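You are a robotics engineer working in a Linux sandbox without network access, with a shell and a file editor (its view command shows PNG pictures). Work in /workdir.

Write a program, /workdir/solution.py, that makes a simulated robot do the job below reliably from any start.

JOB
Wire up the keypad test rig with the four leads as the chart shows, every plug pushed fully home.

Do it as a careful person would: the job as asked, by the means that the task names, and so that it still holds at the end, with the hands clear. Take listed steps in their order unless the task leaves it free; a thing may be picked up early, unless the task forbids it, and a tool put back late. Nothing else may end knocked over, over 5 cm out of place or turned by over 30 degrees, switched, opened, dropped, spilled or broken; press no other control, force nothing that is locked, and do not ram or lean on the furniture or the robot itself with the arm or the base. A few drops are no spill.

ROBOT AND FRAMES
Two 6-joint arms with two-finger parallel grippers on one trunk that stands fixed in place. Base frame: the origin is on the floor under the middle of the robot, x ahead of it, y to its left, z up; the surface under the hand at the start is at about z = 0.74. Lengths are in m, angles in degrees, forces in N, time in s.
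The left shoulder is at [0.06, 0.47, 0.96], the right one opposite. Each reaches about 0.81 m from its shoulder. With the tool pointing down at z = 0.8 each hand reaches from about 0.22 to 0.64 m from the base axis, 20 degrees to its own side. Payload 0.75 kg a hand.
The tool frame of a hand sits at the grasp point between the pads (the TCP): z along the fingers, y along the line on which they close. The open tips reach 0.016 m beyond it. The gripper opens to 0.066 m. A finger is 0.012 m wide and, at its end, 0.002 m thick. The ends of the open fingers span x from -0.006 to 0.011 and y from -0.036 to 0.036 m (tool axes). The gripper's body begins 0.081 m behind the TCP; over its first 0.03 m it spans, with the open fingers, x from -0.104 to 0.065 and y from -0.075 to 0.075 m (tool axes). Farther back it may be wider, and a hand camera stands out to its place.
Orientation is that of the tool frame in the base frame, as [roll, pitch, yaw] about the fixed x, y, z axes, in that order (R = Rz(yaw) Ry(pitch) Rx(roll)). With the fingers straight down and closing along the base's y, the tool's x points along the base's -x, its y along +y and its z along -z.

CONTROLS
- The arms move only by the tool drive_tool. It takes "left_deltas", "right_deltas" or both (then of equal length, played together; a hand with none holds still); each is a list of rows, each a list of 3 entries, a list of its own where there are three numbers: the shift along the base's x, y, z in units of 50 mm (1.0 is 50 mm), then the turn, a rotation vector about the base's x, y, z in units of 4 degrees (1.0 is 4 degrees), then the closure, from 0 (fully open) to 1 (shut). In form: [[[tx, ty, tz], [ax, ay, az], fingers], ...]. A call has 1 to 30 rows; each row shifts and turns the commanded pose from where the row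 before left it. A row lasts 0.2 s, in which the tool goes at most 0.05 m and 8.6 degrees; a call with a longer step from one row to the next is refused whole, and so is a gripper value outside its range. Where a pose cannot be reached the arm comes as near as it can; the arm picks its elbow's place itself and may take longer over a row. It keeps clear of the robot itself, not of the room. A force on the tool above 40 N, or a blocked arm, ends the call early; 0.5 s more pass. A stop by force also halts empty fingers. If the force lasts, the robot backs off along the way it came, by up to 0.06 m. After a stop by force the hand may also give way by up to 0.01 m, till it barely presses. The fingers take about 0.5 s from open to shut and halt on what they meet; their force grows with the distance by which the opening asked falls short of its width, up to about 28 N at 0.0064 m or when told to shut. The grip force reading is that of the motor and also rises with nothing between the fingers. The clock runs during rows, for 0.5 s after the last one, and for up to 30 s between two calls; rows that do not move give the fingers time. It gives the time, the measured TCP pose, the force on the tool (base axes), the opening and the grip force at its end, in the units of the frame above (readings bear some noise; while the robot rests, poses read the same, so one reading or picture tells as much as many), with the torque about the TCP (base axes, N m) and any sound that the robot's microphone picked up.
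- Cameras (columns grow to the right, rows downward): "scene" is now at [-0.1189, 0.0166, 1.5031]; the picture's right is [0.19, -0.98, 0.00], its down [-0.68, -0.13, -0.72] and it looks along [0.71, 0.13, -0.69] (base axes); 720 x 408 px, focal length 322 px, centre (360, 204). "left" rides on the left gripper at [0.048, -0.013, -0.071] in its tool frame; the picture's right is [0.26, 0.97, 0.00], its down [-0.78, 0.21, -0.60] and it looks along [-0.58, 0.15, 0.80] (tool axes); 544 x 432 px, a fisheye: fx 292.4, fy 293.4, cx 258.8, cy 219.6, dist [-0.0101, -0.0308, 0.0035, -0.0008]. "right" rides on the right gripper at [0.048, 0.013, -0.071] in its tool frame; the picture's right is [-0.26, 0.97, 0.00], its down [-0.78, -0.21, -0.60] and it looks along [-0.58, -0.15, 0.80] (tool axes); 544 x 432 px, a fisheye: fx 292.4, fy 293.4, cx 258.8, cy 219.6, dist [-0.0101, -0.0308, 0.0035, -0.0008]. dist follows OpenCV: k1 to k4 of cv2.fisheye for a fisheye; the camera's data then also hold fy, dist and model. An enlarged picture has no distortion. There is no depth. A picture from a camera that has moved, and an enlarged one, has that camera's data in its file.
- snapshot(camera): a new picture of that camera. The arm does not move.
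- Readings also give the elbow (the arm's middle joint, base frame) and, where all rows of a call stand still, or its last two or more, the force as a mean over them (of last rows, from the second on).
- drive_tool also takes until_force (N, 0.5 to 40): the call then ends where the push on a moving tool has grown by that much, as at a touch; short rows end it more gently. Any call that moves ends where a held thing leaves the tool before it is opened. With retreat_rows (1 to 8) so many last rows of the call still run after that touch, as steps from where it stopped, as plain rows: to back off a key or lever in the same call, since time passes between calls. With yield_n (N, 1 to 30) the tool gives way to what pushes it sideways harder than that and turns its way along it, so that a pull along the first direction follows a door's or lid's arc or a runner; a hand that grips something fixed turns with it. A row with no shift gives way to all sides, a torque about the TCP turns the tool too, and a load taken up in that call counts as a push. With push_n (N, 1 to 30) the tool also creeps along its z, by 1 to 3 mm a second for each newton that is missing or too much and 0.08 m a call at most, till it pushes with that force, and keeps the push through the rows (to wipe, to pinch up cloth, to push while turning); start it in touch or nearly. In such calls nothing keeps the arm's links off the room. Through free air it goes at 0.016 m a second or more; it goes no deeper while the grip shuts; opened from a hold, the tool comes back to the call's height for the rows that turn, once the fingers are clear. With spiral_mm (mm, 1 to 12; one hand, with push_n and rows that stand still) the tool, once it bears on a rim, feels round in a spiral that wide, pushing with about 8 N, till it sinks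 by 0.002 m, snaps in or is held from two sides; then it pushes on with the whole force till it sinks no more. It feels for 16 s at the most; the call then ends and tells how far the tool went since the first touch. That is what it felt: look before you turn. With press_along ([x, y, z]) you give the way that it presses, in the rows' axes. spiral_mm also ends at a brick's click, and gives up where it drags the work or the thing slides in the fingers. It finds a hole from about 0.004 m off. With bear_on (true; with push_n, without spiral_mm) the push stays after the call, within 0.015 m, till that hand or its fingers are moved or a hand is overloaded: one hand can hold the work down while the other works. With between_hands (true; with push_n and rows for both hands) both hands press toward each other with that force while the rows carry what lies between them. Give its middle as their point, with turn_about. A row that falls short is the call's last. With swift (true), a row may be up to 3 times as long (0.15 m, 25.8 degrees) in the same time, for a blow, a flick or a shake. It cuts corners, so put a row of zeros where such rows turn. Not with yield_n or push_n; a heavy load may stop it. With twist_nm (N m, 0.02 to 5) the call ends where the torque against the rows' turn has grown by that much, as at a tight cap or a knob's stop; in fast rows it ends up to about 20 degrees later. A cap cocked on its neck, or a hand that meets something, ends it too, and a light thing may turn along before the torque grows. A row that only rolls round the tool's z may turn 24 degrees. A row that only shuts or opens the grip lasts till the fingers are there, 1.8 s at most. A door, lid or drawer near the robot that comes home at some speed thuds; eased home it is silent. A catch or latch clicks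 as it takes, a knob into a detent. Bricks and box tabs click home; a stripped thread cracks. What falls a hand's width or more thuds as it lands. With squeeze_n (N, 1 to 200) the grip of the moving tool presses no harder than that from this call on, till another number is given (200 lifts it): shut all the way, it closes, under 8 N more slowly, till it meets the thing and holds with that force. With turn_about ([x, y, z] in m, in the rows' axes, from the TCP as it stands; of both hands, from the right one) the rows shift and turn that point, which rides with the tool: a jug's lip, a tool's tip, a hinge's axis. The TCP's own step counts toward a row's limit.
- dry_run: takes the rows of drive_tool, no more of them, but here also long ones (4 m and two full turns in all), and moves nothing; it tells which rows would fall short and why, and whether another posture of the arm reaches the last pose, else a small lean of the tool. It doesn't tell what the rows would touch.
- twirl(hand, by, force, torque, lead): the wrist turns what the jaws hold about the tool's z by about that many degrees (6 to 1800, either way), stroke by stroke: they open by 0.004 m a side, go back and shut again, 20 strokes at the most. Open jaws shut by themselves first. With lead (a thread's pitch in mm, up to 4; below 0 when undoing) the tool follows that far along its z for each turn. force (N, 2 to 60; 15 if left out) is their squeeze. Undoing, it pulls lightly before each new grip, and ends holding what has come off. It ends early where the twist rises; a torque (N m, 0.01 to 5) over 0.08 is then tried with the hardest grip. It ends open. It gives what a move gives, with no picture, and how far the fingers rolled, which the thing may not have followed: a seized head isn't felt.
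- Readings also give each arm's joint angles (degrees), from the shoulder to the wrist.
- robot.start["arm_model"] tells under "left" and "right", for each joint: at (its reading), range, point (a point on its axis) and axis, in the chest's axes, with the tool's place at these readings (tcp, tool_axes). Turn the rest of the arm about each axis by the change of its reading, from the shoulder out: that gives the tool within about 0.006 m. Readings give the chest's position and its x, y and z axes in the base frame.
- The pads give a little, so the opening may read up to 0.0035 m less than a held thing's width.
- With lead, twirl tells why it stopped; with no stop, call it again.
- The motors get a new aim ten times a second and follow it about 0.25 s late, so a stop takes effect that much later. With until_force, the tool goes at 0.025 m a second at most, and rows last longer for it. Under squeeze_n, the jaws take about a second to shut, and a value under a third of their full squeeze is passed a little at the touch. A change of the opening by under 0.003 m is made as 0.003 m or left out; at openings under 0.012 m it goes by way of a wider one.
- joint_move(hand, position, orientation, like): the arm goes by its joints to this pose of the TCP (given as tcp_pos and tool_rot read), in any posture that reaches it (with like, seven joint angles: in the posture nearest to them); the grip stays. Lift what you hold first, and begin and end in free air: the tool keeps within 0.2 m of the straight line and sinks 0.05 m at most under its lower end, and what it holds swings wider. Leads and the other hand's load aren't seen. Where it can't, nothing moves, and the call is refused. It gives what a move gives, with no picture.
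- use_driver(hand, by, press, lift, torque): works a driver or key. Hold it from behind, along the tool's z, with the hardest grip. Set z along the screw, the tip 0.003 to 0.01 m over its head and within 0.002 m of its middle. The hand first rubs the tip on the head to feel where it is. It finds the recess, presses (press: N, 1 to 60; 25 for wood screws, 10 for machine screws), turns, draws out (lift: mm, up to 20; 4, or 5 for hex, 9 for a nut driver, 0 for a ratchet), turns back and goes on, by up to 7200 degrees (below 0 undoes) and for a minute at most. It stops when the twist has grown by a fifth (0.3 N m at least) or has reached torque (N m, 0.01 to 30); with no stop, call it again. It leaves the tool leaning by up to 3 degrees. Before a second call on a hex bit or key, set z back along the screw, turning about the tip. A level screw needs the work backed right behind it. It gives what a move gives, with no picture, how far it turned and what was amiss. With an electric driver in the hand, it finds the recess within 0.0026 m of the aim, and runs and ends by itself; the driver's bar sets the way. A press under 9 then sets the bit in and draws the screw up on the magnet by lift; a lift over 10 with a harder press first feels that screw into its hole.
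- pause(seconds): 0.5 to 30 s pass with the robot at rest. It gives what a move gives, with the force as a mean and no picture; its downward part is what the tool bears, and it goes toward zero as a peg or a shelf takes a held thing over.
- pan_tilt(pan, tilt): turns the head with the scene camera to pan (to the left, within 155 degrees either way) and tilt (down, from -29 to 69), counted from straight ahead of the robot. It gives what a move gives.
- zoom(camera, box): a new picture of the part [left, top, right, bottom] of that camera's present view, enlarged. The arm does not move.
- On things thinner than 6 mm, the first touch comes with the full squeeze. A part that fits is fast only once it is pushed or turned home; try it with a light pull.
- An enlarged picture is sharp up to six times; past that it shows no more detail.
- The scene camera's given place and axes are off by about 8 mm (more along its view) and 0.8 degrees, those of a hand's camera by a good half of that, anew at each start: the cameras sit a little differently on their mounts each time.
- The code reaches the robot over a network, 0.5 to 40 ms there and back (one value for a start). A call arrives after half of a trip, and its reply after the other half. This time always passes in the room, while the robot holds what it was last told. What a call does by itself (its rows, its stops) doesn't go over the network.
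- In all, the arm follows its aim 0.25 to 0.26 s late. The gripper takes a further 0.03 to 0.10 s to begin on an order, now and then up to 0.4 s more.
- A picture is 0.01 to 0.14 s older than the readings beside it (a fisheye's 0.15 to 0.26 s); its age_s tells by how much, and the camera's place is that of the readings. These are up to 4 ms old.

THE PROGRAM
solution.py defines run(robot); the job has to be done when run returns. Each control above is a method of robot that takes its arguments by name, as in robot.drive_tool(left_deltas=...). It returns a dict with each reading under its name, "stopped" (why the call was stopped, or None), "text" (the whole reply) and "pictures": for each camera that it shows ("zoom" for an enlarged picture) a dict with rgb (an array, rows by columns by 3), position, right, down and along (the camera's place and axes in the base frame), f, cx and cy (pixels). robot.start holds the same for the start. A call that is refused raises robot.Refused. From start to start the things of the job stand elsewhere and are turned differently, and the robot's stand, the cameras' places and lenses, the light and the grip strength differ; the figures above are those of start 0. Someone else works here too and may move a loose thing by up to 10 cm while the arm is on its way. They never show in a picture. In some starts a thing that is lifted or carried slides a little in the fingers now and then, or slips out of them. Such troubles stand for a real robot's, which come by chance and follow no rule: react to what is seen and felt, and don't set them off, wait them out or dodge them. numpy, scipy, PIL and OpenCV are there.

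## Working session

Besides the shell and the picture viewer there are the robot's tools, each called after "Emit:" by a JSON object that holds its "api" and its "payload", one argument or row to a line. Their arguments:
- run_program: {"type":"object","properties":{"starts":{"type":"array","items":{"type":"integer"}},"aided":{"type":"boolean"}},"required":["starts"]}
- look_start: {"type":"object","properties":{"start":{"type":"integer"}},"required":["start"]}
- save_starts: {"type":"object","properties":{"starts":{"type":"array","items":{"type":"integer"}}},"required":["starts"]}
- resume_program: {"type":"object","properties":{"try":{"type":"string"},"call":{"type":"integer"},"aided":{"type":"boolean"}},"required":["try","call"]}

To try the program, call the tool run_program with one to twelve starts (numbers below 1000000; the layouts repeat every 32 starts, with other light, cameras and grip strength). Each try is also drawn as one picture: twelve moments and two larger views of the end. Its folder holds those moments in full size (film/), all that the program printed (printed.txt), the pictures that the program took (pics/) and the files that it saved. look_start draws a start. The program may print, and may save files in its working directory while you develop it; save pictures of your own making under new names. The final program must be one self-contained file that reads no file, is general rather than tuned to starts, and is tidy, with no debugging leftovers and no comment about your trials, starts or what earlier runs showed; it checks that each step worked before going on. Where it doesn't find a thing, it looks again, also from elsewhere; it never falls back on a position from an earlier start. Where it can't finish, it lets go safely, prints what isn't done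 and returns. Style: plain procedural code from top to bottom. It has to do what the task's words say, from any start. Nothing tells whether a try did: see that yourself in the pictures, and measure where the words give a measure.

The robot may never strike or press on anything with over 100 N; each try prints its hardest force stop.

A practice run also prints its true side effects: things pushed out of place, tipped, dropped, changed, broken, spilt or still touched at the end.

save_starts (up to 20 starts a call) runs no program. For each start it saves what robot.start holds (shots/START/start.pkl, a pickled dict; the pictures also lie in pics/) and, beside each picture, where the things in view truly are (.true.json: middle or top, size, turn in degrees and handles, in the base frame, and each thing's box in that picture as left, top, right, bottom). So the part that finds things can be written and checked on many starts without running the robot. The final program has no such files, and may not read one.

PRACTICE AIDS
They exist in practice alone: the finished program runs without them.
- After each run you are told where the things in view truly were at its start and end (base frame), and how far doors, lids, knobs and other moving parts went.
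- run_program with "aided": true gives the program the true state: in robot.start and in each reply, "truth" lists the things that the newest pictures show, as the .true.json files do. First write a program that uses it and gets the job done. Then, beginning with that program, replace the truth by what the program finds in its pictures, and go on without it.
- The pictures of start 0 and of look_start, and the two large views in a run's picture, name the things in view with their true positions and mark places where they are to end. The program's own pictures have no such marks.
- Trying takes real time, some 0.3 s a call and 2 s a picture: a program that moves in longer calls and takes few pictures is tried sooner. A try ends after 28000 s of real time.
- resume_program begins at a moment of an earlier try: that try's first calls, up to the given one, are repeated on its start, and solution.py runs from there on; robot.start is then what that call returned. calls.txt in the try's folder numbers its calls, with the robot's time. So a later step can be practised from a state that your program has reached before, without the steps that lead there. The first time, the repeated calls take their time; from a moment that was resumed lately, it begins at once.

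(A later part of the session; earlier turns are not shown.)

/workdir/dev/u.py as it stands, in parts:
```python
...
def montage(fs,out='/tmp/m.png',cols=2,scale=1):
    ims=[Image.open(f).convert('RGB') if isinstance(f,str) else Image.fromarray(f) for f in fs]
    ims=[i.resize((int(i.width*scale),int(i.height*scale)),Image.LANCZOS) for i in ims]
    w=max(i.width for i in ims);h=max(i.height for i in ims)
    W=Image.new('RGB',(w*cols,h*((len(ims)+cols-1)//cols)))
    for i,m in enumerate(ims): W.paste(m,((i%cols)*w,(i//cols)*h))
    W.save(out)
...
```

```bash
cd /workdir/dev; cat p7_insert.py p8_job.py p9_run.py
```

```text
from p6_plug import *

STRIDE = 0.0025
DETENT = 0.005  # the last stretch, which takes the firm push
PLAY, LOOSE = 0.001, 0.002  # how far a plug that is home may stand out, and from where on it no longer holds


def tip_offset(colour, name, held):
    """Where the held plug's tip lies from the mouth of a socket."""
    return apply(tool_pose() @ held, [PLUGS[colour]["pin"], 0, 0]) - state["sockets"][name]


def see_mouth(colour, name, held):
    """Looks at the held plug and its socket and corrects the bias; gives the plug in the tool's frame, or None."""
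    held, picture = see_held(colour, held)
    if held is not None:
        likely, shift = match_socket(picture, name, colour, held, 12)
        ray = unit(state["sockets"][name] + 0.01 * UP - hand_camera()[:3, 3])
        if likely > 0.17:
            state["bias"] = shifted(state["bias"], shift - ray * (ray @ shift))
        debug("  miss", tip_offset(colour, name, held) * 1000, pp(tool_pose() @ held), tip=colour, socket=name)
    return held


def well_held(held):
    """Whether the plug sits in the fingers so that it can be pushed home."""
    if held is None:
        return False
    grasp = inverse(held)
    return 12 < aim_angles(grasp)[1] < 40 and -0.021 < apply(grasp, [0.002, 0, 0.016])[0] < -0.008


def line_up(colour, name, held, roll):
    """Steers the held plug till its tip is just before the socket; gives the plug in the tool's frame, or None."""
    for distance in (0.046, 0.038, 0.031, 0.025, 0.02, 0.016, 0.0125, 0.009):
        if distance > 0.022:
            move(seat_pose(name, PLUGS[colour]["pin"] + distance, roll) @ inverse(held), pace=0.006)
        else:
            drive([np.r_[-(tip_offset(colour, name, held) + distance * AHEAD) * [1, 0.7, 0.7], 0, 0, 0]] + rest(2))
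        debug("  at", tip_offset(colour, name, held) * 1000)
        if distance in (0.038, 0.02, 0.009):
            held = see_mouth(colour, name, held)
            if not well_held(held):
                return None
    return held


def spring(held, force):
    """The wind-up of the joints that puts this force on the held plug without canting it."""
    return wind_up(np.r_[force, np.cross(read_pose()[:3, :3] @ held[:3, 3], force)])


def rocking(colour, held, push, sway):
    """Offsets of the command that lead the plug's rear once round its tip while it is pushed."""
    arm = -read_pose()[:3, :3] @ apply(held, [PLUGS[colour]["pin"], 0, 0])
    offsets = []
    for side in sway * np.vstack([ring(0, 1, 8)[:, [0, 2, 1]], np.zeros(3)]):
        lean = np.cross(side, AHEAD) * np.radians(2)
        offsets.append(np.r_[np.cross(lean, arm), lean] + spring(held, push * AHEAD + 2 * side))
    return np.array(offsets)


def push_home(colour, name, held, target, least_depth, most, sway):
    """Feeds the plug in, rocks it under a growing push till it snaps, and takes the push off; tells whether it snapped."""
    tip, progress, push, snapped = tip_offset(colour, name, held), STRIDE, 0.0, False
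    for _ in range(40):
        before = spring(held, push * AHEAD) - np.r_[progress * AHEAD, 0, 0, 0]
        error = target - tip[1:]
        centring = np.r_[0, 0.6 * (error - np.clip(error, -0.0008, 0.0008) * (push > 1 or tip[0] > 0.002)), 0, 0, 0]
        if push < 3:
            push += (STRIDE - progress) / spring(held, AHEAD)[0]
        else:
            push += 2.5 if sway else 1.2
        offsets = rocking(colour, held, push, sway) if sway and push > 5 else [spring(held, push * AHEAD)]
        reply = drive(np.diff([before, *(offsets + centring[None])], axis=0))
        progress, tip = (tip_offset(colour, name, held) - tip)[0], tip_offset(colour, name, held)
        snapped = "heard: snap" in reply["text"]
        debug("  push", tip * 1000, push, tool_force(), aim_angles(tool_pose()), extra(reply)[:1])
        if reply["stopped"]:
            return snapped
        astray = np.linalg.norm(tip[1:]) > 0.006 or tip[0] > PLUGS[colour]["pin"] + 0.007
        if snapped or astray or push > (most if tip[0] > least_depth else 9):
            break
    debug("* pushed", name, snapped, tip * 1000, push, sway)
    pushes = np.r_[push, [push + 3 * snapped] * 3, np.linspace(push, 0, 6), 0]
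    return "heard: snap" in drive(np.diff([spring(held, newtons * AHEAD) for newtons in pushes], axis=0))["text"] or snapped


def press_in(colour, name, held, target, least_depth):
    """Pushes till the plug snaps, once more if it sticks in the hole; tells whether it snapped."""
    for sway in PLUGS[colour]["sway"]:
        snapped = push_home(colour, name, held, target, least_depth, 25, sway)
        if snapped or not max(least_depth, 0.003) < tip_offset(colour, name, held)[0] < PLUGS[colour]["pin"] + 0.005:
            break
    return snapped


def leave_plug(colour):
    set_gap(grasp_gap(colour))
    pose = tool_pose()
    move(shifted(pose, -0.02 * pose[:3, 2]), shifted(pose, -0.07 * pose[:3, 2]), pace=0.01)


def plug_in(colour, name, held):
    """Carries the held plug to its socket and pushes it home; tells whether that worked."""
    state["bias"], pin = state["local"][name], PLUGS[colour]["pin"]
    roll = least_roll(name, state["bias"], inverse(held))
    move(shifted(seat_pose(name, 0.08, roll) @ inverse(held), UP * (CARRY_HEIGHT - SOCKET_HEIGHT + 0.012)), pace=0.02)
    for attempt, target in enumerate(([0, 0.3], [0, 0.3], [0, 1.4], [0, -0.8], [1, 0.3], [-1, 0.3])):
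        held = line_up(colour, name, held, roll)
        if held is None:
            break
        debug("  lined", save=(colour, name, held))
        if press_in(colour, name, held, np.array(target) / 1000, pin - DETENT - 0.002 if attempt < 2 else 0):
            state["seated"][name] = colour
            leave_plug(colour)
            return True
        for _ in range(12):
            depth = tip_offset(colour, name, held)[0]
            if depth > -0.02:
                move(seat_pose(name, pin - depth + 0.006, roll) @ inverse(held), pace=0.003)
    move(shifted(tool_pose(), -0.04 * AHEAD), pace=0.01)
    return False


def push_again(colour, name, out):
    """Takes hold of a plug that stands out of its socket and pushes it home."""
    state["bias"], grasp = state["local"][name], grasp_pose(state["tilt"][name])
    plug = seat_pose(name, out, least_roll(name, state["bias"], grasp))
    tool = plug @ grasp
    want_gap(grasp_gap(colour) + 0.004)
    move(shifted(tool, 0.03 * UP - 0.09 * tool[:3, 2]), pace=0.03)
    for back in (0.05, 0.035, 0.02, 0.02, 0.01, 0.0, 0.0):
        move(shifted(tool, -back * tool[:3, 2]), pace=0.006)
        if back > 0.015:
            seen, share, _ = see_plug(colour, plug, 0.04, [0.02, 0.03, 0.03, 0.005, 0.005, 0.005])
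            if share > 0.5:
                state["bias"] = shifted(state["bias"], seen[:3, 3] - plug[:3, 3])
    set_gap(0)
    if holds(colour):
        push_home(colour, name, inverse(tool_pose()) @ plug, np.zeros(2), 0, 25 if out > LOOSE else 10, PLUGS[colour]["sway"][0])
    leave_plug(colour)
from p7_insert import *

MOST_STEPS = 30
POOR = 9  # a step that costs more is done only when a closer look finds no better one


def rise():
    pose = tool_pose()
    return as_read(shifted(pose, UP * max(0.0, TRAVEL_Z - pose[2, 3])), state["bias"])


def check_plugs():
    """Parks the hand and looks at the seated plugs: forgets those that are gone, and gives those that stand out."""
    travel(rise(), PARKED["left"], pace=0.04)
    if not state["seated"]:
        return {}
    picture = boxes_picture(state["rig_in_head"])
    outs = {name: stands_out(picture, name, colour) for name, colour in state["seated"].items()}
    debug("outs", {name: out if out is None else round(out * 1000, 1) for name, out in outs.items()})
    state["seated"] = {name: colour for name, colour in state["seated"].items() if outs[name] is not None}
    allowed = PLAY if len(state["seated"]) == 2 * len(PLUGS) else LOOSE
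    return {name: outs[name] for name in state["seated"] if outs[name] > allowed}


def survey_from_head():
    """Gives, for each colour, where the bench map shows its lead."""
    rig = state["rig_in_head"]
    view = bench_map([close_up("scene", apply(rig, [-0.165, y, -0.04]), 0.175) for y in (-0.18, 0.29)], rig)
    debug("survey", map=view)
    return lead_scores(view, state["bench"]["scene"])


def survey_from_hand(heading):
    """The same for a part of the bench from the hand's camera, which also sees behind the robot's platform."""
    state["bias"] = local_bias([0, 0.1, 0])
    want_gap(OPEN_GAP)
    travel(frame(aim(heading, 0), [0.28, 0.25, 0.95]), pace=0.04)
    view = bench_map([call("snapshot", camera="left")["pictures"]["left"]], inverse(hand_camera()))
    debug("hand survey", map=view)
    return lead_scores(view, state["bench"]["left"])


def inward(point, most):
    """A shift of at most so much from a point toward the free middle of the bench."""
    return AHEAD * np.clip(BENCH_MIDDLE - point[0], -most, most)


def touch_down():
    """Lowers the hand till it bears on the bench; tells whether nothing else stopped it."""
    for _ in range(4):
        height = read_pose()[2, 3]
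        if drive(rest(7), push_n=5, press_along=[0, 0, -1])["stopped"]:
            return False
        debug("  touch", (height - read_pose()[2, 3]) * 1000, tool_pose()[:3, 3] * 1000, tool_force())
        if height - read_pose()[2, 3] < 0.0015:
            break
    return True


def let_go(gap):
    """Opens the fingers where they are and lifts them clear."""
    set_gap(gap)
    pose = tool_pose()
    move(shifted(pose, 0.02 * UP), shifted(pose, inward(pose[:3, 3], 0.025) + 0.07 * UP))


def pick_plug(colour, plug, grasp):
    """Takes a plug that lies on the bench and lifts it; gives its pose in the tool's frame, or None."""
    state["bias"] = local_bias(plug[:3, 3])
    gap, away = grasp_gap(colour), inward(plug[:3, 3], 0.035)
    want_gap(0.045)
    above = shifted(plug @ grasp, away)
    move(shifted(above, UP * (TRAVEL_Z - above[2, 3])), pace=0.04)
    for shift, half, leeway in ((away + [0, 0, 0.055], 0.06, 0.04), (away / 3 + [0, 0, 0.03], 0.04, 0.015),
                                ([0, 0, 0.019], 0.035, 0.01)):
        if not move(shifted(plug @ grasp, shift)):
            return None
        seen, share, _ = see_plug(colour, plug, half, [0.06, 0.06, 0.15, 0.02, 0.02, 0.02])
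        debug("  off", pp(inverse(plug) @ seen))
        if share < 0.45 or np.linalg.norm(difference(plug, seen)[:3]) > leeway:
            return None
        plug = seen
        want_gap(gap + 0.004)
    want_gap(gap)
    for _ in range(2):
        move(shifted(plug @ grasp, [0, 0, 0.016]), pace=0.01)
    if not (move(shifted(plug @ grasp, [0, 0, 0.004]), pace=0.004) and touch_down()):
        return None
    debug("  down", pp(inverse(plug) @ tool_pose() @ inverse(grasp)), tool_force())
    set_gap(0)
    debug("  shut", "%.4f" % finger_gap(), tool_force())
    if not holds(colour):
        return None
    pose = tool_pose()
    move(shifted(pose, [0, 0, 0.025]), shifted(pose, away + [0, 0, CARRY_HEIGHT]), pace=0.015)
    return see_held(colour, inverse(grasp_pose(aim_angles(grasp)[1])))[0]


def put_down(colour):
    """Lays what the fingers may hold on the free middle of the bench and lets go."""
    pose = tool_pose()
    if state["closure"] == 1 and finger_gap() > 0.004 and pose[2, 3] > 0.035 - SOCKET_HEIGHT:
        spot = [BENCH_MIDDLE, max(pose[1, 3], 0.0), 0.03 - SOCKET_HEIGHT]
        move(shifted(pose, inward(pose[:3, 3], 0.04)), frame(aim(*aim_angles(pose)[:2]), spot), pace=0.015)
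        touch_down()
    let_go(grasp_gap(colour) + 0.006)


def connect(colour, plug, grasp, name, draw):
    """Takes a plug from the bench to its socket, by way of a pose that draws the lead's other plug into the open."""
    held = pick_plug(colour, plug, grasp)
    if well_held(held) and draw is not None:
        move(draw, pace=0.015)
    if not (well_held(held) and plug_in(colour, name, held)):
        debug("* FAILED")
        put_down(colour)


def see_cable(colour, guess):
    """The pose of a piece of cable, set right across its length by the hand's camera; None if it isn't there."""
    pose = inverse(hand_camera()) @ guess
    picture = close_up("left", pose[:3, 3], 0.05)
    along, across = np.mgrid[-12:13, -35:36] * 0.001
    view = sample(picture["rgb"], project(picture, apply(pose, np.stack([along, across, 0 * along], -1))))
    score = cv2.GaussianBlur(colour_score(view, state["bench"]["left"], colour), (0, 0), 1.2) - 3 * np.abs(across)
    found = score.max(1) > 0.25
    debug("  cable", found.sum(), show=(picture, np.stack([along[:, 0], across[0, score.argmax(1)], 0 * along[:, 0]], -1)[found], pose))
    if found.sum() < 12:
        return None
    slope, offset = theilslopes(across[0, score.argmax(1)][found], along[found, 0])[:2]
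    return nudged(guess, [0, 0, np.clip(np.arctan(slope), -0.2, 0.2), 0, offset, 0])


def pinch_cable(colour, lying, grasp, gap):
    """Sets the fingers on the bench astride a piece of cable and shuts them; tells whether they have it."""
    state["bias"] = local_bias(lying[:3, 3])
    cable, away = shifted(lying, -0.006 * UP), inward(lying[:3, 3], 0.025)
    want_gap(gap + 0.008)
    above = shifted(cable @ grasp, away)
    move(shifted(above, UP * (TRAVEL_Z - above[2, 3])), pace=0.04)
    for shift in (away + 0.045 * UP, away / 3 + 0.024 * UP):
        cable = see_cable(colour, cable) if move(shifted(cable @ grasp, shift)) else None
        if cable is None:
            return False
        want_gap(gap)
    for _ in range(3):
        for _ in range(2):
            move(shifted(cable @ grasp, 0.012 * UP), pace=0.01)
        if not touch_down():
            return False
        lowest = min(apply(tool_pose(), hand_points(gap))[:, 2])
        cable = see_cable(colour, shifted(cable, UP * (lowest + 0.002 - cable[2, 3])))
        if cable is None:
            return False
        aside = (inverse(cable) @ tool_pose() @ inverse(grasp))[1, 3]
        debug("  aside", aside * 1000, aim_angles(tool_pose()), tool_pose()[:3, 3] * 1000, tool_force())
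        if abs(aside) < 0.004:
            break
        move(shifted(tool_pose(), 0.02 * UP), pace=0.01)
    for press in (5, 8):
        set_gap(0.013)
        touch_down()
        drive([wind_up([0, 0, -press, 0, 0, 0]) - np.r_[0.008 * abs(grasp[2, 1]) * UP, 0, 0, 0]])
        debug("  preload", tool_pose()[:3, 3] * 1000, tool_force())
        set_gap(0)
        debug("  cable gap", "%.4f" % finger_gap(), tool_pose()[:3, 3] * 1000, tool_force())
        if finger_gap() > 0.002:
            break
    return 0.0012 < finger_gap() < 0.0045


def tug(colour, cable, grasp, gap, goal):
    """Takes a lead by its cable and draws it to where its plug lies free."""
    if pinch_cable(colour, cable, grasp, gap):
        pose = tool_pose()
        there = shifted(goal, UP * (pose[2, 3] - goal[2, 3]))
        move(shifted(pose, inward(pose[:3, 3], 0.012) + 0.04 * UP), shifted(there, 0.04 * UP), shifted(there, 0.02 * UP),
             pace=0.012)
        debug("  carried", "%.4f" % finger_gap())
        touch_down()
    else: debug("* FAILED")  # DEV
    let_go(CABLE_GAP)


def lead_steps(colour, scores, plugs, blocks):
    """What can be done for a lead now, each as (cost, action, the action's details)."""
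    free = [name for name in state["wiring"][colour] if name not in state["seated"]]
    others = np.float32(np.max([scores[other] for other in PLUGS if other != colour], axis=0) > 0.3)
    for other in PLUGS:
        for plug in plugs[other] if other != colour else []:
            others = np.maximum(others, footprint(plug, -BODY, PLUGS[other]["pin"], 0.005))
    room = cv2.distanceTransform(np.uint8(others == 0), cv2.DIST_L2, 3) * np.float32(CELL)
    awkward = least_roll(free[-1], state["local"][free[-1]], grasp_pose(26)) < -25
    # Seated plugs would hem in the loose ones that lie just before them.
    hindrance = 3 * sum(plugs[other][0][0, 3] > -0.12 and -0.02 < plugs[other][0][1, 3] - SOCKETS[name] < 0.08
                        for name in free for other in PLUGS if other != colour and plugs[other])
    steps = []
    for index, plug in enumerate(plugs[colour]):
        name = free[-1] if awkward else free[index]
        own = (scores[colour] > 0.3) * (1 - footprint(plug, -0.055, 0.02, PLUGS[colour]["half"][0] + 0.004))
        plan = plan_grasp(colour, plug, state["tilt"][name], np.maximum(others, own), blocks)
        trouble = POOR
        if plan:
            trouble = plan[0] + 4 * tried(colour, connect, plug)
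            later, draw = (POOR if len(free) == 2 else 0), None
            if len(plugs[colour]) == 2:
                later, draw = plan_draw(colour, name, plug, plan[1], plugs[colour][1 - index], room, blocks)
                later = later / 2 + hindrance + 5 * index
            steps.append((trouble + later, connect, (plug, plan[1], name, draw)))
        tugging = plan_tug(colour, plug, scores[colour], others, room, blocks) if trouble > 3.5 and index == 0 else None
        if tugging:
            steps.append((tugging[0] / 2 + (-3 if len(free) == 2 and not plan else 4.5), tug, tugging[1:]))
    debug("  options", colour, [(plug[:2, 3] * 1000, round(aim_angles(plug @ grasp_pose(0))[0])) for plug in plugs[colour]], hindrance, [(round(float(o[0]), 1), o[1].__name__) for o in steps])
    return steps


def next_step(scores):
    """The best thing to do now, as (cost, colour, action, details). A begun lead goes first, then those near the boxes."""
    blocks, steps, plugs = obstacles(), [], {}
    for colour, ends in state["wiring"].items():
        count = sum(name not in state["seated"] for name in ends)
        plugs[colour] = sorted((plug for plug, _ in find_plugs(scores[colour], colour)[:count]), key=lambda plug: -plug[1, 3])
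    for colour in PLUGS:
        if plugs[colour]:
            wait = -2 if colour in state["seated"].values() else -40 * np.mean([plug[0, 3] for plug in plugs[colour]])
            steps += [(cost + wait, cost, colour, *step) for cost, *step in lead_steps(colour, scores, plugs, blocks)]
    return min(steps, key=lambda step: step[0])[1:] if steps else (np.inf, None, None, None)


def wire_up():
    for _ in range(MOST_STEPS):
        loose = [(name, out) for name, out in check_plugs().items() if tried(name, push_again, seat_pose(name, 0, 0)) < 2]
        if loose:
            name, out = loose[0]
            debug("* step again", name, out * 1000)
            state["tried"].append((name, push_again, state["sockets"][name]))
            push_again(state["seated"][name], name, out)
            continue
        if len(state["seated"]) == 2 * len(PLUGS):
            return
        step = next_step(survey_from_head())
        for heading in (90, -90, 0):
            if step[0] > POOR:
                step = min(step, next_step(survey_from_hand(heading)), key=lambda step: step[0])
        cost, colour, action, details = step
        if action is None:
            return
        debug("* step", colour, action.__name__, cost, details[0][:2, 3] * 1000, aim_angles(details[1]), details[2], None if details[3] is None else details[3][:2, 3] * 1000)
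        state["tried"].append((colour, action, details[0][:3, 3]))
        action(colour, *details)
from p8_job import *


def run(robot):
    try:
        if not begin(robot):
            print("Not done: the boxes or the chart could not be made out, so nothing is wired.")
            return
        register_sockets()
        wire_up()
    except robot.Refused as refusal:
        print("The robot refused a call:", refusal)
        set_gap(CABLE_GAP)
    for colour, ends in state.get("wiring", {}).items():
        for name in ends:
            if name not in state["seated"]:
                print(f"Not done: the {colour} lead is not plugged into {name}.")
```

```bash
cd /workdir/dev; cat exp.py dbg.py ev.py t.py u.py build.py; cat /workdir/solution.py
```

```text
import pickle,importlib,os
J=importlib.import_module('p9_run')
globals().update({k:v for k,v in vars(J).items() if not k.startswith('__')})
import dbg; from dbg import pp,extra
dbg.install(J)
def st(tag): r=state['reading'];debug(tag,pp(tool_pose()),r['left_contact_force'],'%.4f'%r['left_finger_gap'],r['left_gripper_force'],r['stopped'],extra(r))
def things(r):
    T=r['truth'];return T['things'] if isinstance(T,dict) else T
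def tplug(cam,c,near):
    T=things(call('snapshot',camera=cam))
    t=min([t for t in T if t['name']==c+' plug'],key=lambda t:np.linalg.norm(np.array(t['centre'])-near))
    return np.array(t['centre']),t.get('yaw'),t.get('tilt')
def resume(robot,f):
    o=pickle.load(open(f,'rb'));state.update(o[0]);state['robot']=robot;state['reading']=robot.start
    return o[1:]
def save(*a,f='state.pkl'): pickle.dump(({k:v for k,v in state.items() if k!='robot'},*a),open(f,'wb'))
def true_pose(c):
    p,yaw,tilt=tplug('left',c,tool_pose()[:3,3])
    R=turn([0,0,np.radians(yaw+90)])@turn([0,np.radians(90-tilt),0])
    L=PLUGS[c]['pin'];P=frame(R,p+R@[(L+.038)/2-L,0,0])
    return P
import sys,pickle,numpy as np,cv2
from PIL import Image
np.set_printoptions(precision=1,suppress=True,linewidth=200)
def install(J):
    import viz
    viz.V=J
    n=[0];log=open('log.txt','w')
    def true_tip(c,name,fresh):
        if 'truth' not in J.state: return None
        if fresh: J.close_up('left',J.apply(J.state['mount'],[0,0,0.008]),0.045)
        T=J.state['truth'];T=T['things'] if isinstance(T,dict) else T
        r=J.state['rig0'];S=np.array([.5255 if r[0,3]>.503 else .4755,min((.065,.115,.165),key=lambda y:abs(y-r[1,3]))+J.SOCKETS[name],.785])
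        P=[t for t in T if t['name']==c+' plug']
        if not P: return None
        t=min(P,key=lambda t:np.linalg.norm(np.array(t['centre'])-S))
        yaw=(t.get('yaw',0)+90+90)%180-90
        R=J.turn([0,0,np.radians(yaw)])@J.turn([0,np.radians(90-t.get('tilt',90)),0])
        return np.r_[(np.array(t['centre'])+R@[(J.PLUGS[c]['pin']+.038)/2,0,0]-S)*1000,yaw,t.get('tilt',90)]
    def debug(*a,show=None,map=None,keep=None,tip=None,socket=None,save=None,**k):
        tag='';a=list(a)
        if show is not None:
            p,what,pose=show;n[0]+=1;tag='#%03d'%n[0]
            if isinstance(what,str): im=viz.draw(p,what,pose)
            else:
                im=p['rgb'].copy()
                for q in J.project(p,J.apply(pose,what)): cv2.circle(im,(int(q[0]),int(q[1])),3,(0,255,255),-1)
            cv2.putText(im,tag,(5,22),0,.8,(255,255,255),2)
            Image.fromarray(im).save('d%03d.jpg'%n[0],quality=88)
            pickle.dump((dict(p),what,pose,dict(J.state['bench']),J.state['mount']),open('d%03d.pkl'%n[0],'wb'))
        if map is not None:
            n[0]+=1;tag='#%03d'%n[0];Image.fromarray(map).save('m%03d.png'%n[0])
            pickle.dump(({k:v for k,v in J.state.items() if k not in('robot','lens')}|{'lens':J.state['lens']},),open('s%03d.pkl'%n[0],'wb'))
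            a.append('call %d'%J.state.get('calls',0))
        if save is not None:
            c=J.state.get('calls',0);a.append('call %d'%c)
            pickle.dump(({k:v for k,v in J.state.items() if k!='robot'},*save),open('c%03d.pkl'%c,'wb'))
        if keep is not None:
            pickle.dump((keep,true_tip(keep[3],keep[2],False)),open('k%03d.pkl'%n[0],'wb'))
        if tip is not None: a+=['TRUE',true_tip(tip,socket,'miss' not in a[0])]
        line=' '.join(['%6.1f'%J.state['reading']['t'],tag]+['%.2f'%x if isinstance(x,float) else str(x) for x in a])
        print(line,file=log,flush=True)
        if str(a[0]).startswith('*'): print(line)
    J.HOOK[0]=debug
    return debug
def pp(T):
    from scipy.spatial.transform import Rotation
    return '%s mm %s deg'%(T[:3,3]*1000,Rotation.from_matrix(T[:3,:3]).as_euler('xyz',degrees=True))
def extra(r):
    return [l for l in r['text'].split('\n') if not l.startswith(('left_','right_','t:','chest','head pan','left joints','right joints','truth'))]
import glob,pickle,re,sys
from p8_job import *
import p8_job as J
np.set_printoptions(precision=1,suppress=True,linewidth=200,formatter={'float':lambda x:'%5.1f'%x})
def setup(run):
    state.update(pickle.load(open(sorted(glob.glob(run+'/s*.pkl'))[0],'rb'))[0])
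def set_tool(T,gap):
    state['reading']=dict(state['reading'],left_tcp_pos=T[:3,3],left_tool_rot=Rotation.from_matrix(T[:3,:3]).as_euler('xyz',degrees=True),left_finger_gap=gap)
def looks(run):
    setup(run)
    for f in sorted(glob.glob(run+'/k*.pkl')):
        (picture,rig,name,colour,held,camera,gap),true=pickle.load(open(f,'rb'))
        set_tool(camera@state['mount'],gap)
        yield int(f[-7:-4]),picture,rig,name,colour,held,true
def eul(T): return np.r_[T[:3,3]*1000,Rotation.from_matrix(T[:3,:3]).as_euler('xyz',degrees=True)]
def run_of(s): return sorted(glob.glob('../runs/03[67]_start%d'%s))[-1]
def load_map(f):
    from PIL import Image
    v=np.array(Image.open(f));o=np.zeros((*MAP_SIZE,3),np.uint8);o[:len(v)]=v[:MAP_SIZE[0]];return o
from ev import *
import time
J.HOOK[0]=lambda *a,**k:print(*a)
for s in range(16):
    setup(run_of(s));print('== start',s)
    view=load_map(sorted(glob.glob(run_of(s)+'/m*.png'))[0]);t=time.time()
    cost,colour,action,d=next_step(lead_scores(view,state['bench']['scene']))
    print('  ->',colour,action.__name__,'%.1f'%cost,d[0][:2,3]*1000,aim_angles(d[1]),d[2],None if d[3] is None else d[3][:2,3]*1000,'%.1fs'%(time.time()-t))
import json,numpy as np,cv2
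from PIL import Image
def load(path):
    p=json.load(open(path.replace('.png','.json')))
    for k in('position','right','down','along','dist'):
        if k in p: p[k]=np.array(p[k])
    p['rgb']=np.array(Image.open(path).convert('RGB'))
    return p
def ray(p,u,v):
    d=p['right']*(u-p['cx'])/p['f']+p['down']*(v-p['cy'])/p['f']+p['along']
    return d/np.linalg.norm(d)
def onz(p,u,v,z=0.74):
    d=ray(p,u,v); return p['position']+d*(z-p['position'][2])/d[2]
def montage(fs,out='/tmp/m.png',cols=2,scale=1):
    ims=[Image.open(f).convert('RGB') if isinstance(f,str) else Image.fromarray(f) for f in fs]
    ims=[i.resize((int(i.width*scale),int(i.height*scale)),Image.LANCZOS) for i in ims]
    w=max(i.width for i in ims);h=max(i.height for i in ims)
    W=Image.new('RGB',(w*cols,h*((len(ims)+cols-1)//cols)))
    for i,m in enumerate(ims): W.paste(m,((i%cols)*w,(i//cols)*h))
    W.save(out)
def plot(series,size=(320,200),line=True,title=''):
    im=np.full((size[1],size[0],3),255,np.uint8)
    X=np.concatenate([s[0] for s in series]);Y=np.concatenate([s[1] for s in series])
    f=lambda x,y:(int(30+(x-X.min())/(np.ptp(X)+1e-9)*(size[0]-40)),int(size[1]-20-(y-Y.min())/(np.ptp(Y)+1e-9)*(size[1]-40)))
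    for (x,y),c in zip(series,[(0,0,200),(200,0,0),(0,150,0),(150,0,150)]*3):
        P=[f(a,b) for a,b in zip(x,y)]
        for p in P: cv2.circle(im,p,2,c,-1)
        if line: cv2.polylines(im,[np.array(P)],False,c,1)
    cv2.putText(im,'%s y %.2f..%.2f'%(title,Y.min(),Y.max()),(2,12),0,.42,(0,0,0),1);cv2.putText(im,'x %.2f..%.2f'%(X.min(),X.max()),(60,size[1]-4),0,.42,(0,0,0),1)
    return im
def pic_of(run,call):
    import glob
    calls=[int(l.split()[0]) for l in open(run+'/calls.txt') if l.split()[-1]=='zoom']
    return load(sorted(glob.glob(run+'/pics/*_zoom.png'),key=lambda f:int(f.split('/')[-1].split('_')[0]))[calls.index(call)])
"""Joins the parts into one file without the debugging statements."""
import ast,re,sys,glob
out=[]
for f in sorted(glob.glob('/workdir/dev/p[0-9]*_*.py'),key=lambda f:f.split('/')[-1].replace('_',' ')):
    src=open(f).read();lines=src.split('\n');drop=set()
    for n in ast.walk(ast.parse(src)):
        if isinstance(n,ast.Expr) and isinstance(n.value,ast.Call) and getattr(n.value.func,'id','')=='debug':
            drop|=set(range(n.lineno-1,n.end_lineno))
    keep=[l for i,l in enumerate(lines) if i not in drop and not l.endswith('# DEV') and not re.match(r'from p\d\w* import',l)]
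    out.append('\n'.join(keep).strip('\n'))
text=re.sub(r'\n{4,}','\n\n\n','\n\n\n'.join(out))+'\n'
ast.parse(text)
open(sys.argv[1] if len(sys.argv)>1 else '/workdir/solution.py','w').write(text)
print(len(text.split('\n')),'lines; longest',max(map(len,text.split('\n'))))
import sys; sys.path.insert(0,'/workdir/dev')
from exp import *
def run(robot):
    begin(robot)
    w=state['wiring'];state['wiring']={'red':w['red'],'yellow':w['yellow'][:1]};register_sockets();state['wiring']=w
    for n in SOCKETS: state['local'].setdefault(n,state['local']['C'])
    ls=J.lead_steps
    J.lead_steps=lambda c,*a: ls(c,*a) if c=='red' else []
    for _ in range(4):
        check_plugs()
        if len(state['seated'])==2: break
        cost,colour,action,details=next_step(survey_from_head())
        if action is None: break
        debug('* step',colour,action.__name__,cost)
        state["tried"].append((colour, action, details[0][:3, 3]))
        action(colour,*details)
```

```bash
cd /workdir/dev; python -c "
from u import *
r='../runs/'
montage([r+'044_start4/m015.png',r+'044_start4/m019.png',r+'043_start6/m094.png',r+'043_start15/m053.png'],cols=1)
"; grep -n "options\|\* step" ../runs/044_start4/log.txt | cut -c1-260
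```

```text
12:  31.6    options red [(array([-68.27, 211.71]), 88), (array([-109.35, -178.12]), -99)] 0 [(2.8, 'connect'), (6.6, 'connect')]
13:  31.6    options green [(array([-162.36,  255.26]), 86), (array([-187.88, -247.81]), -92)] 3 [(3.1, 'connect'), (9.0, 'connect')]
14:  31.6    options yellow [(array([-125.09,  174.73]), 88), (array([-149.64, -326.2 ]), -90)] 3 [(6.0, 'connect')]
15:  31.6    options blue [(array([-125.01,  305.93]), 99), (array([ -44.85, -255.33]), -75)] 0 [(5.4, 'connect')]
16:  31.6  * step red connect 2.80
75: 101.3    options red [(array([-108.78,  -50.48]), -24)] 0 [(11.0, 'connect'), (5.6, 'tug')]
76: 101.3    options green [(array([-162.41,  255.29]), 86), (array([-187.94, -247.84]), -92)] 0 [(0.1, 'connect'), (6.0, 'connect')]
77: 101.3    options yellow [(array([-124.87,  174.77]), 88), (array([-149.66, -326.24]), -90)] 0 [(2.5, 'connect')]
78: 101.3    options blue [(array([-125.1 ,  306.09]), 99), (array([ -44.36, -255.69]), -73)] 0 [(2.8, 'connect')]
79: 101.3  * step red tug 5.58
94: 136.1    options red [(array([-90.5, -34. ]), 31)] 0 [(11.0, 'connect'), (5.1, 'tug')]
95: 136.1    options green [(array([-162.42,  255.43]), 86), (array([-187.73, -246.58]), -91)] 3 [(3.5, 'connect'), (9.0, 'connect')]
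96: 136.1    options yellow [(array([-124.55,  174.77]), 87), (array([-149.66, -326.24]), -90)] 0 [(2.4, 'connect')]
97: 136.1    options blue [(array([-125.27,  306.93]), 100), (array([ -43.71, -256.13]), -70)] 0 [(4.1, 'connect')]
98: 136.1  * step red tug 5.15
113: 174.5    options red [(array([-113.91,  -63.67]), -52)] 0 [(3.7, 'connect'), (5.6, 'tug')]
114: 174.5    options green [(array([-163.19,  253.23]), 87), (array([-188.34, -249.62]), -89)] 0 [(0.1, 'connect'), (6.0, 'connect')]
115: 174.5    options yellow [(array([-124.62,  174.76]), 87), (array([-149.64, -326.23]), -90)] 0 [(2.4, 'connect')]
116: 174.5    options blue [(array([-125.22,  307.01]), 100), (array([ -43.74, -256.22]), -70)] 0 [(4.0, 'connect')]
117: 174.5  * step red connect 3.65
```

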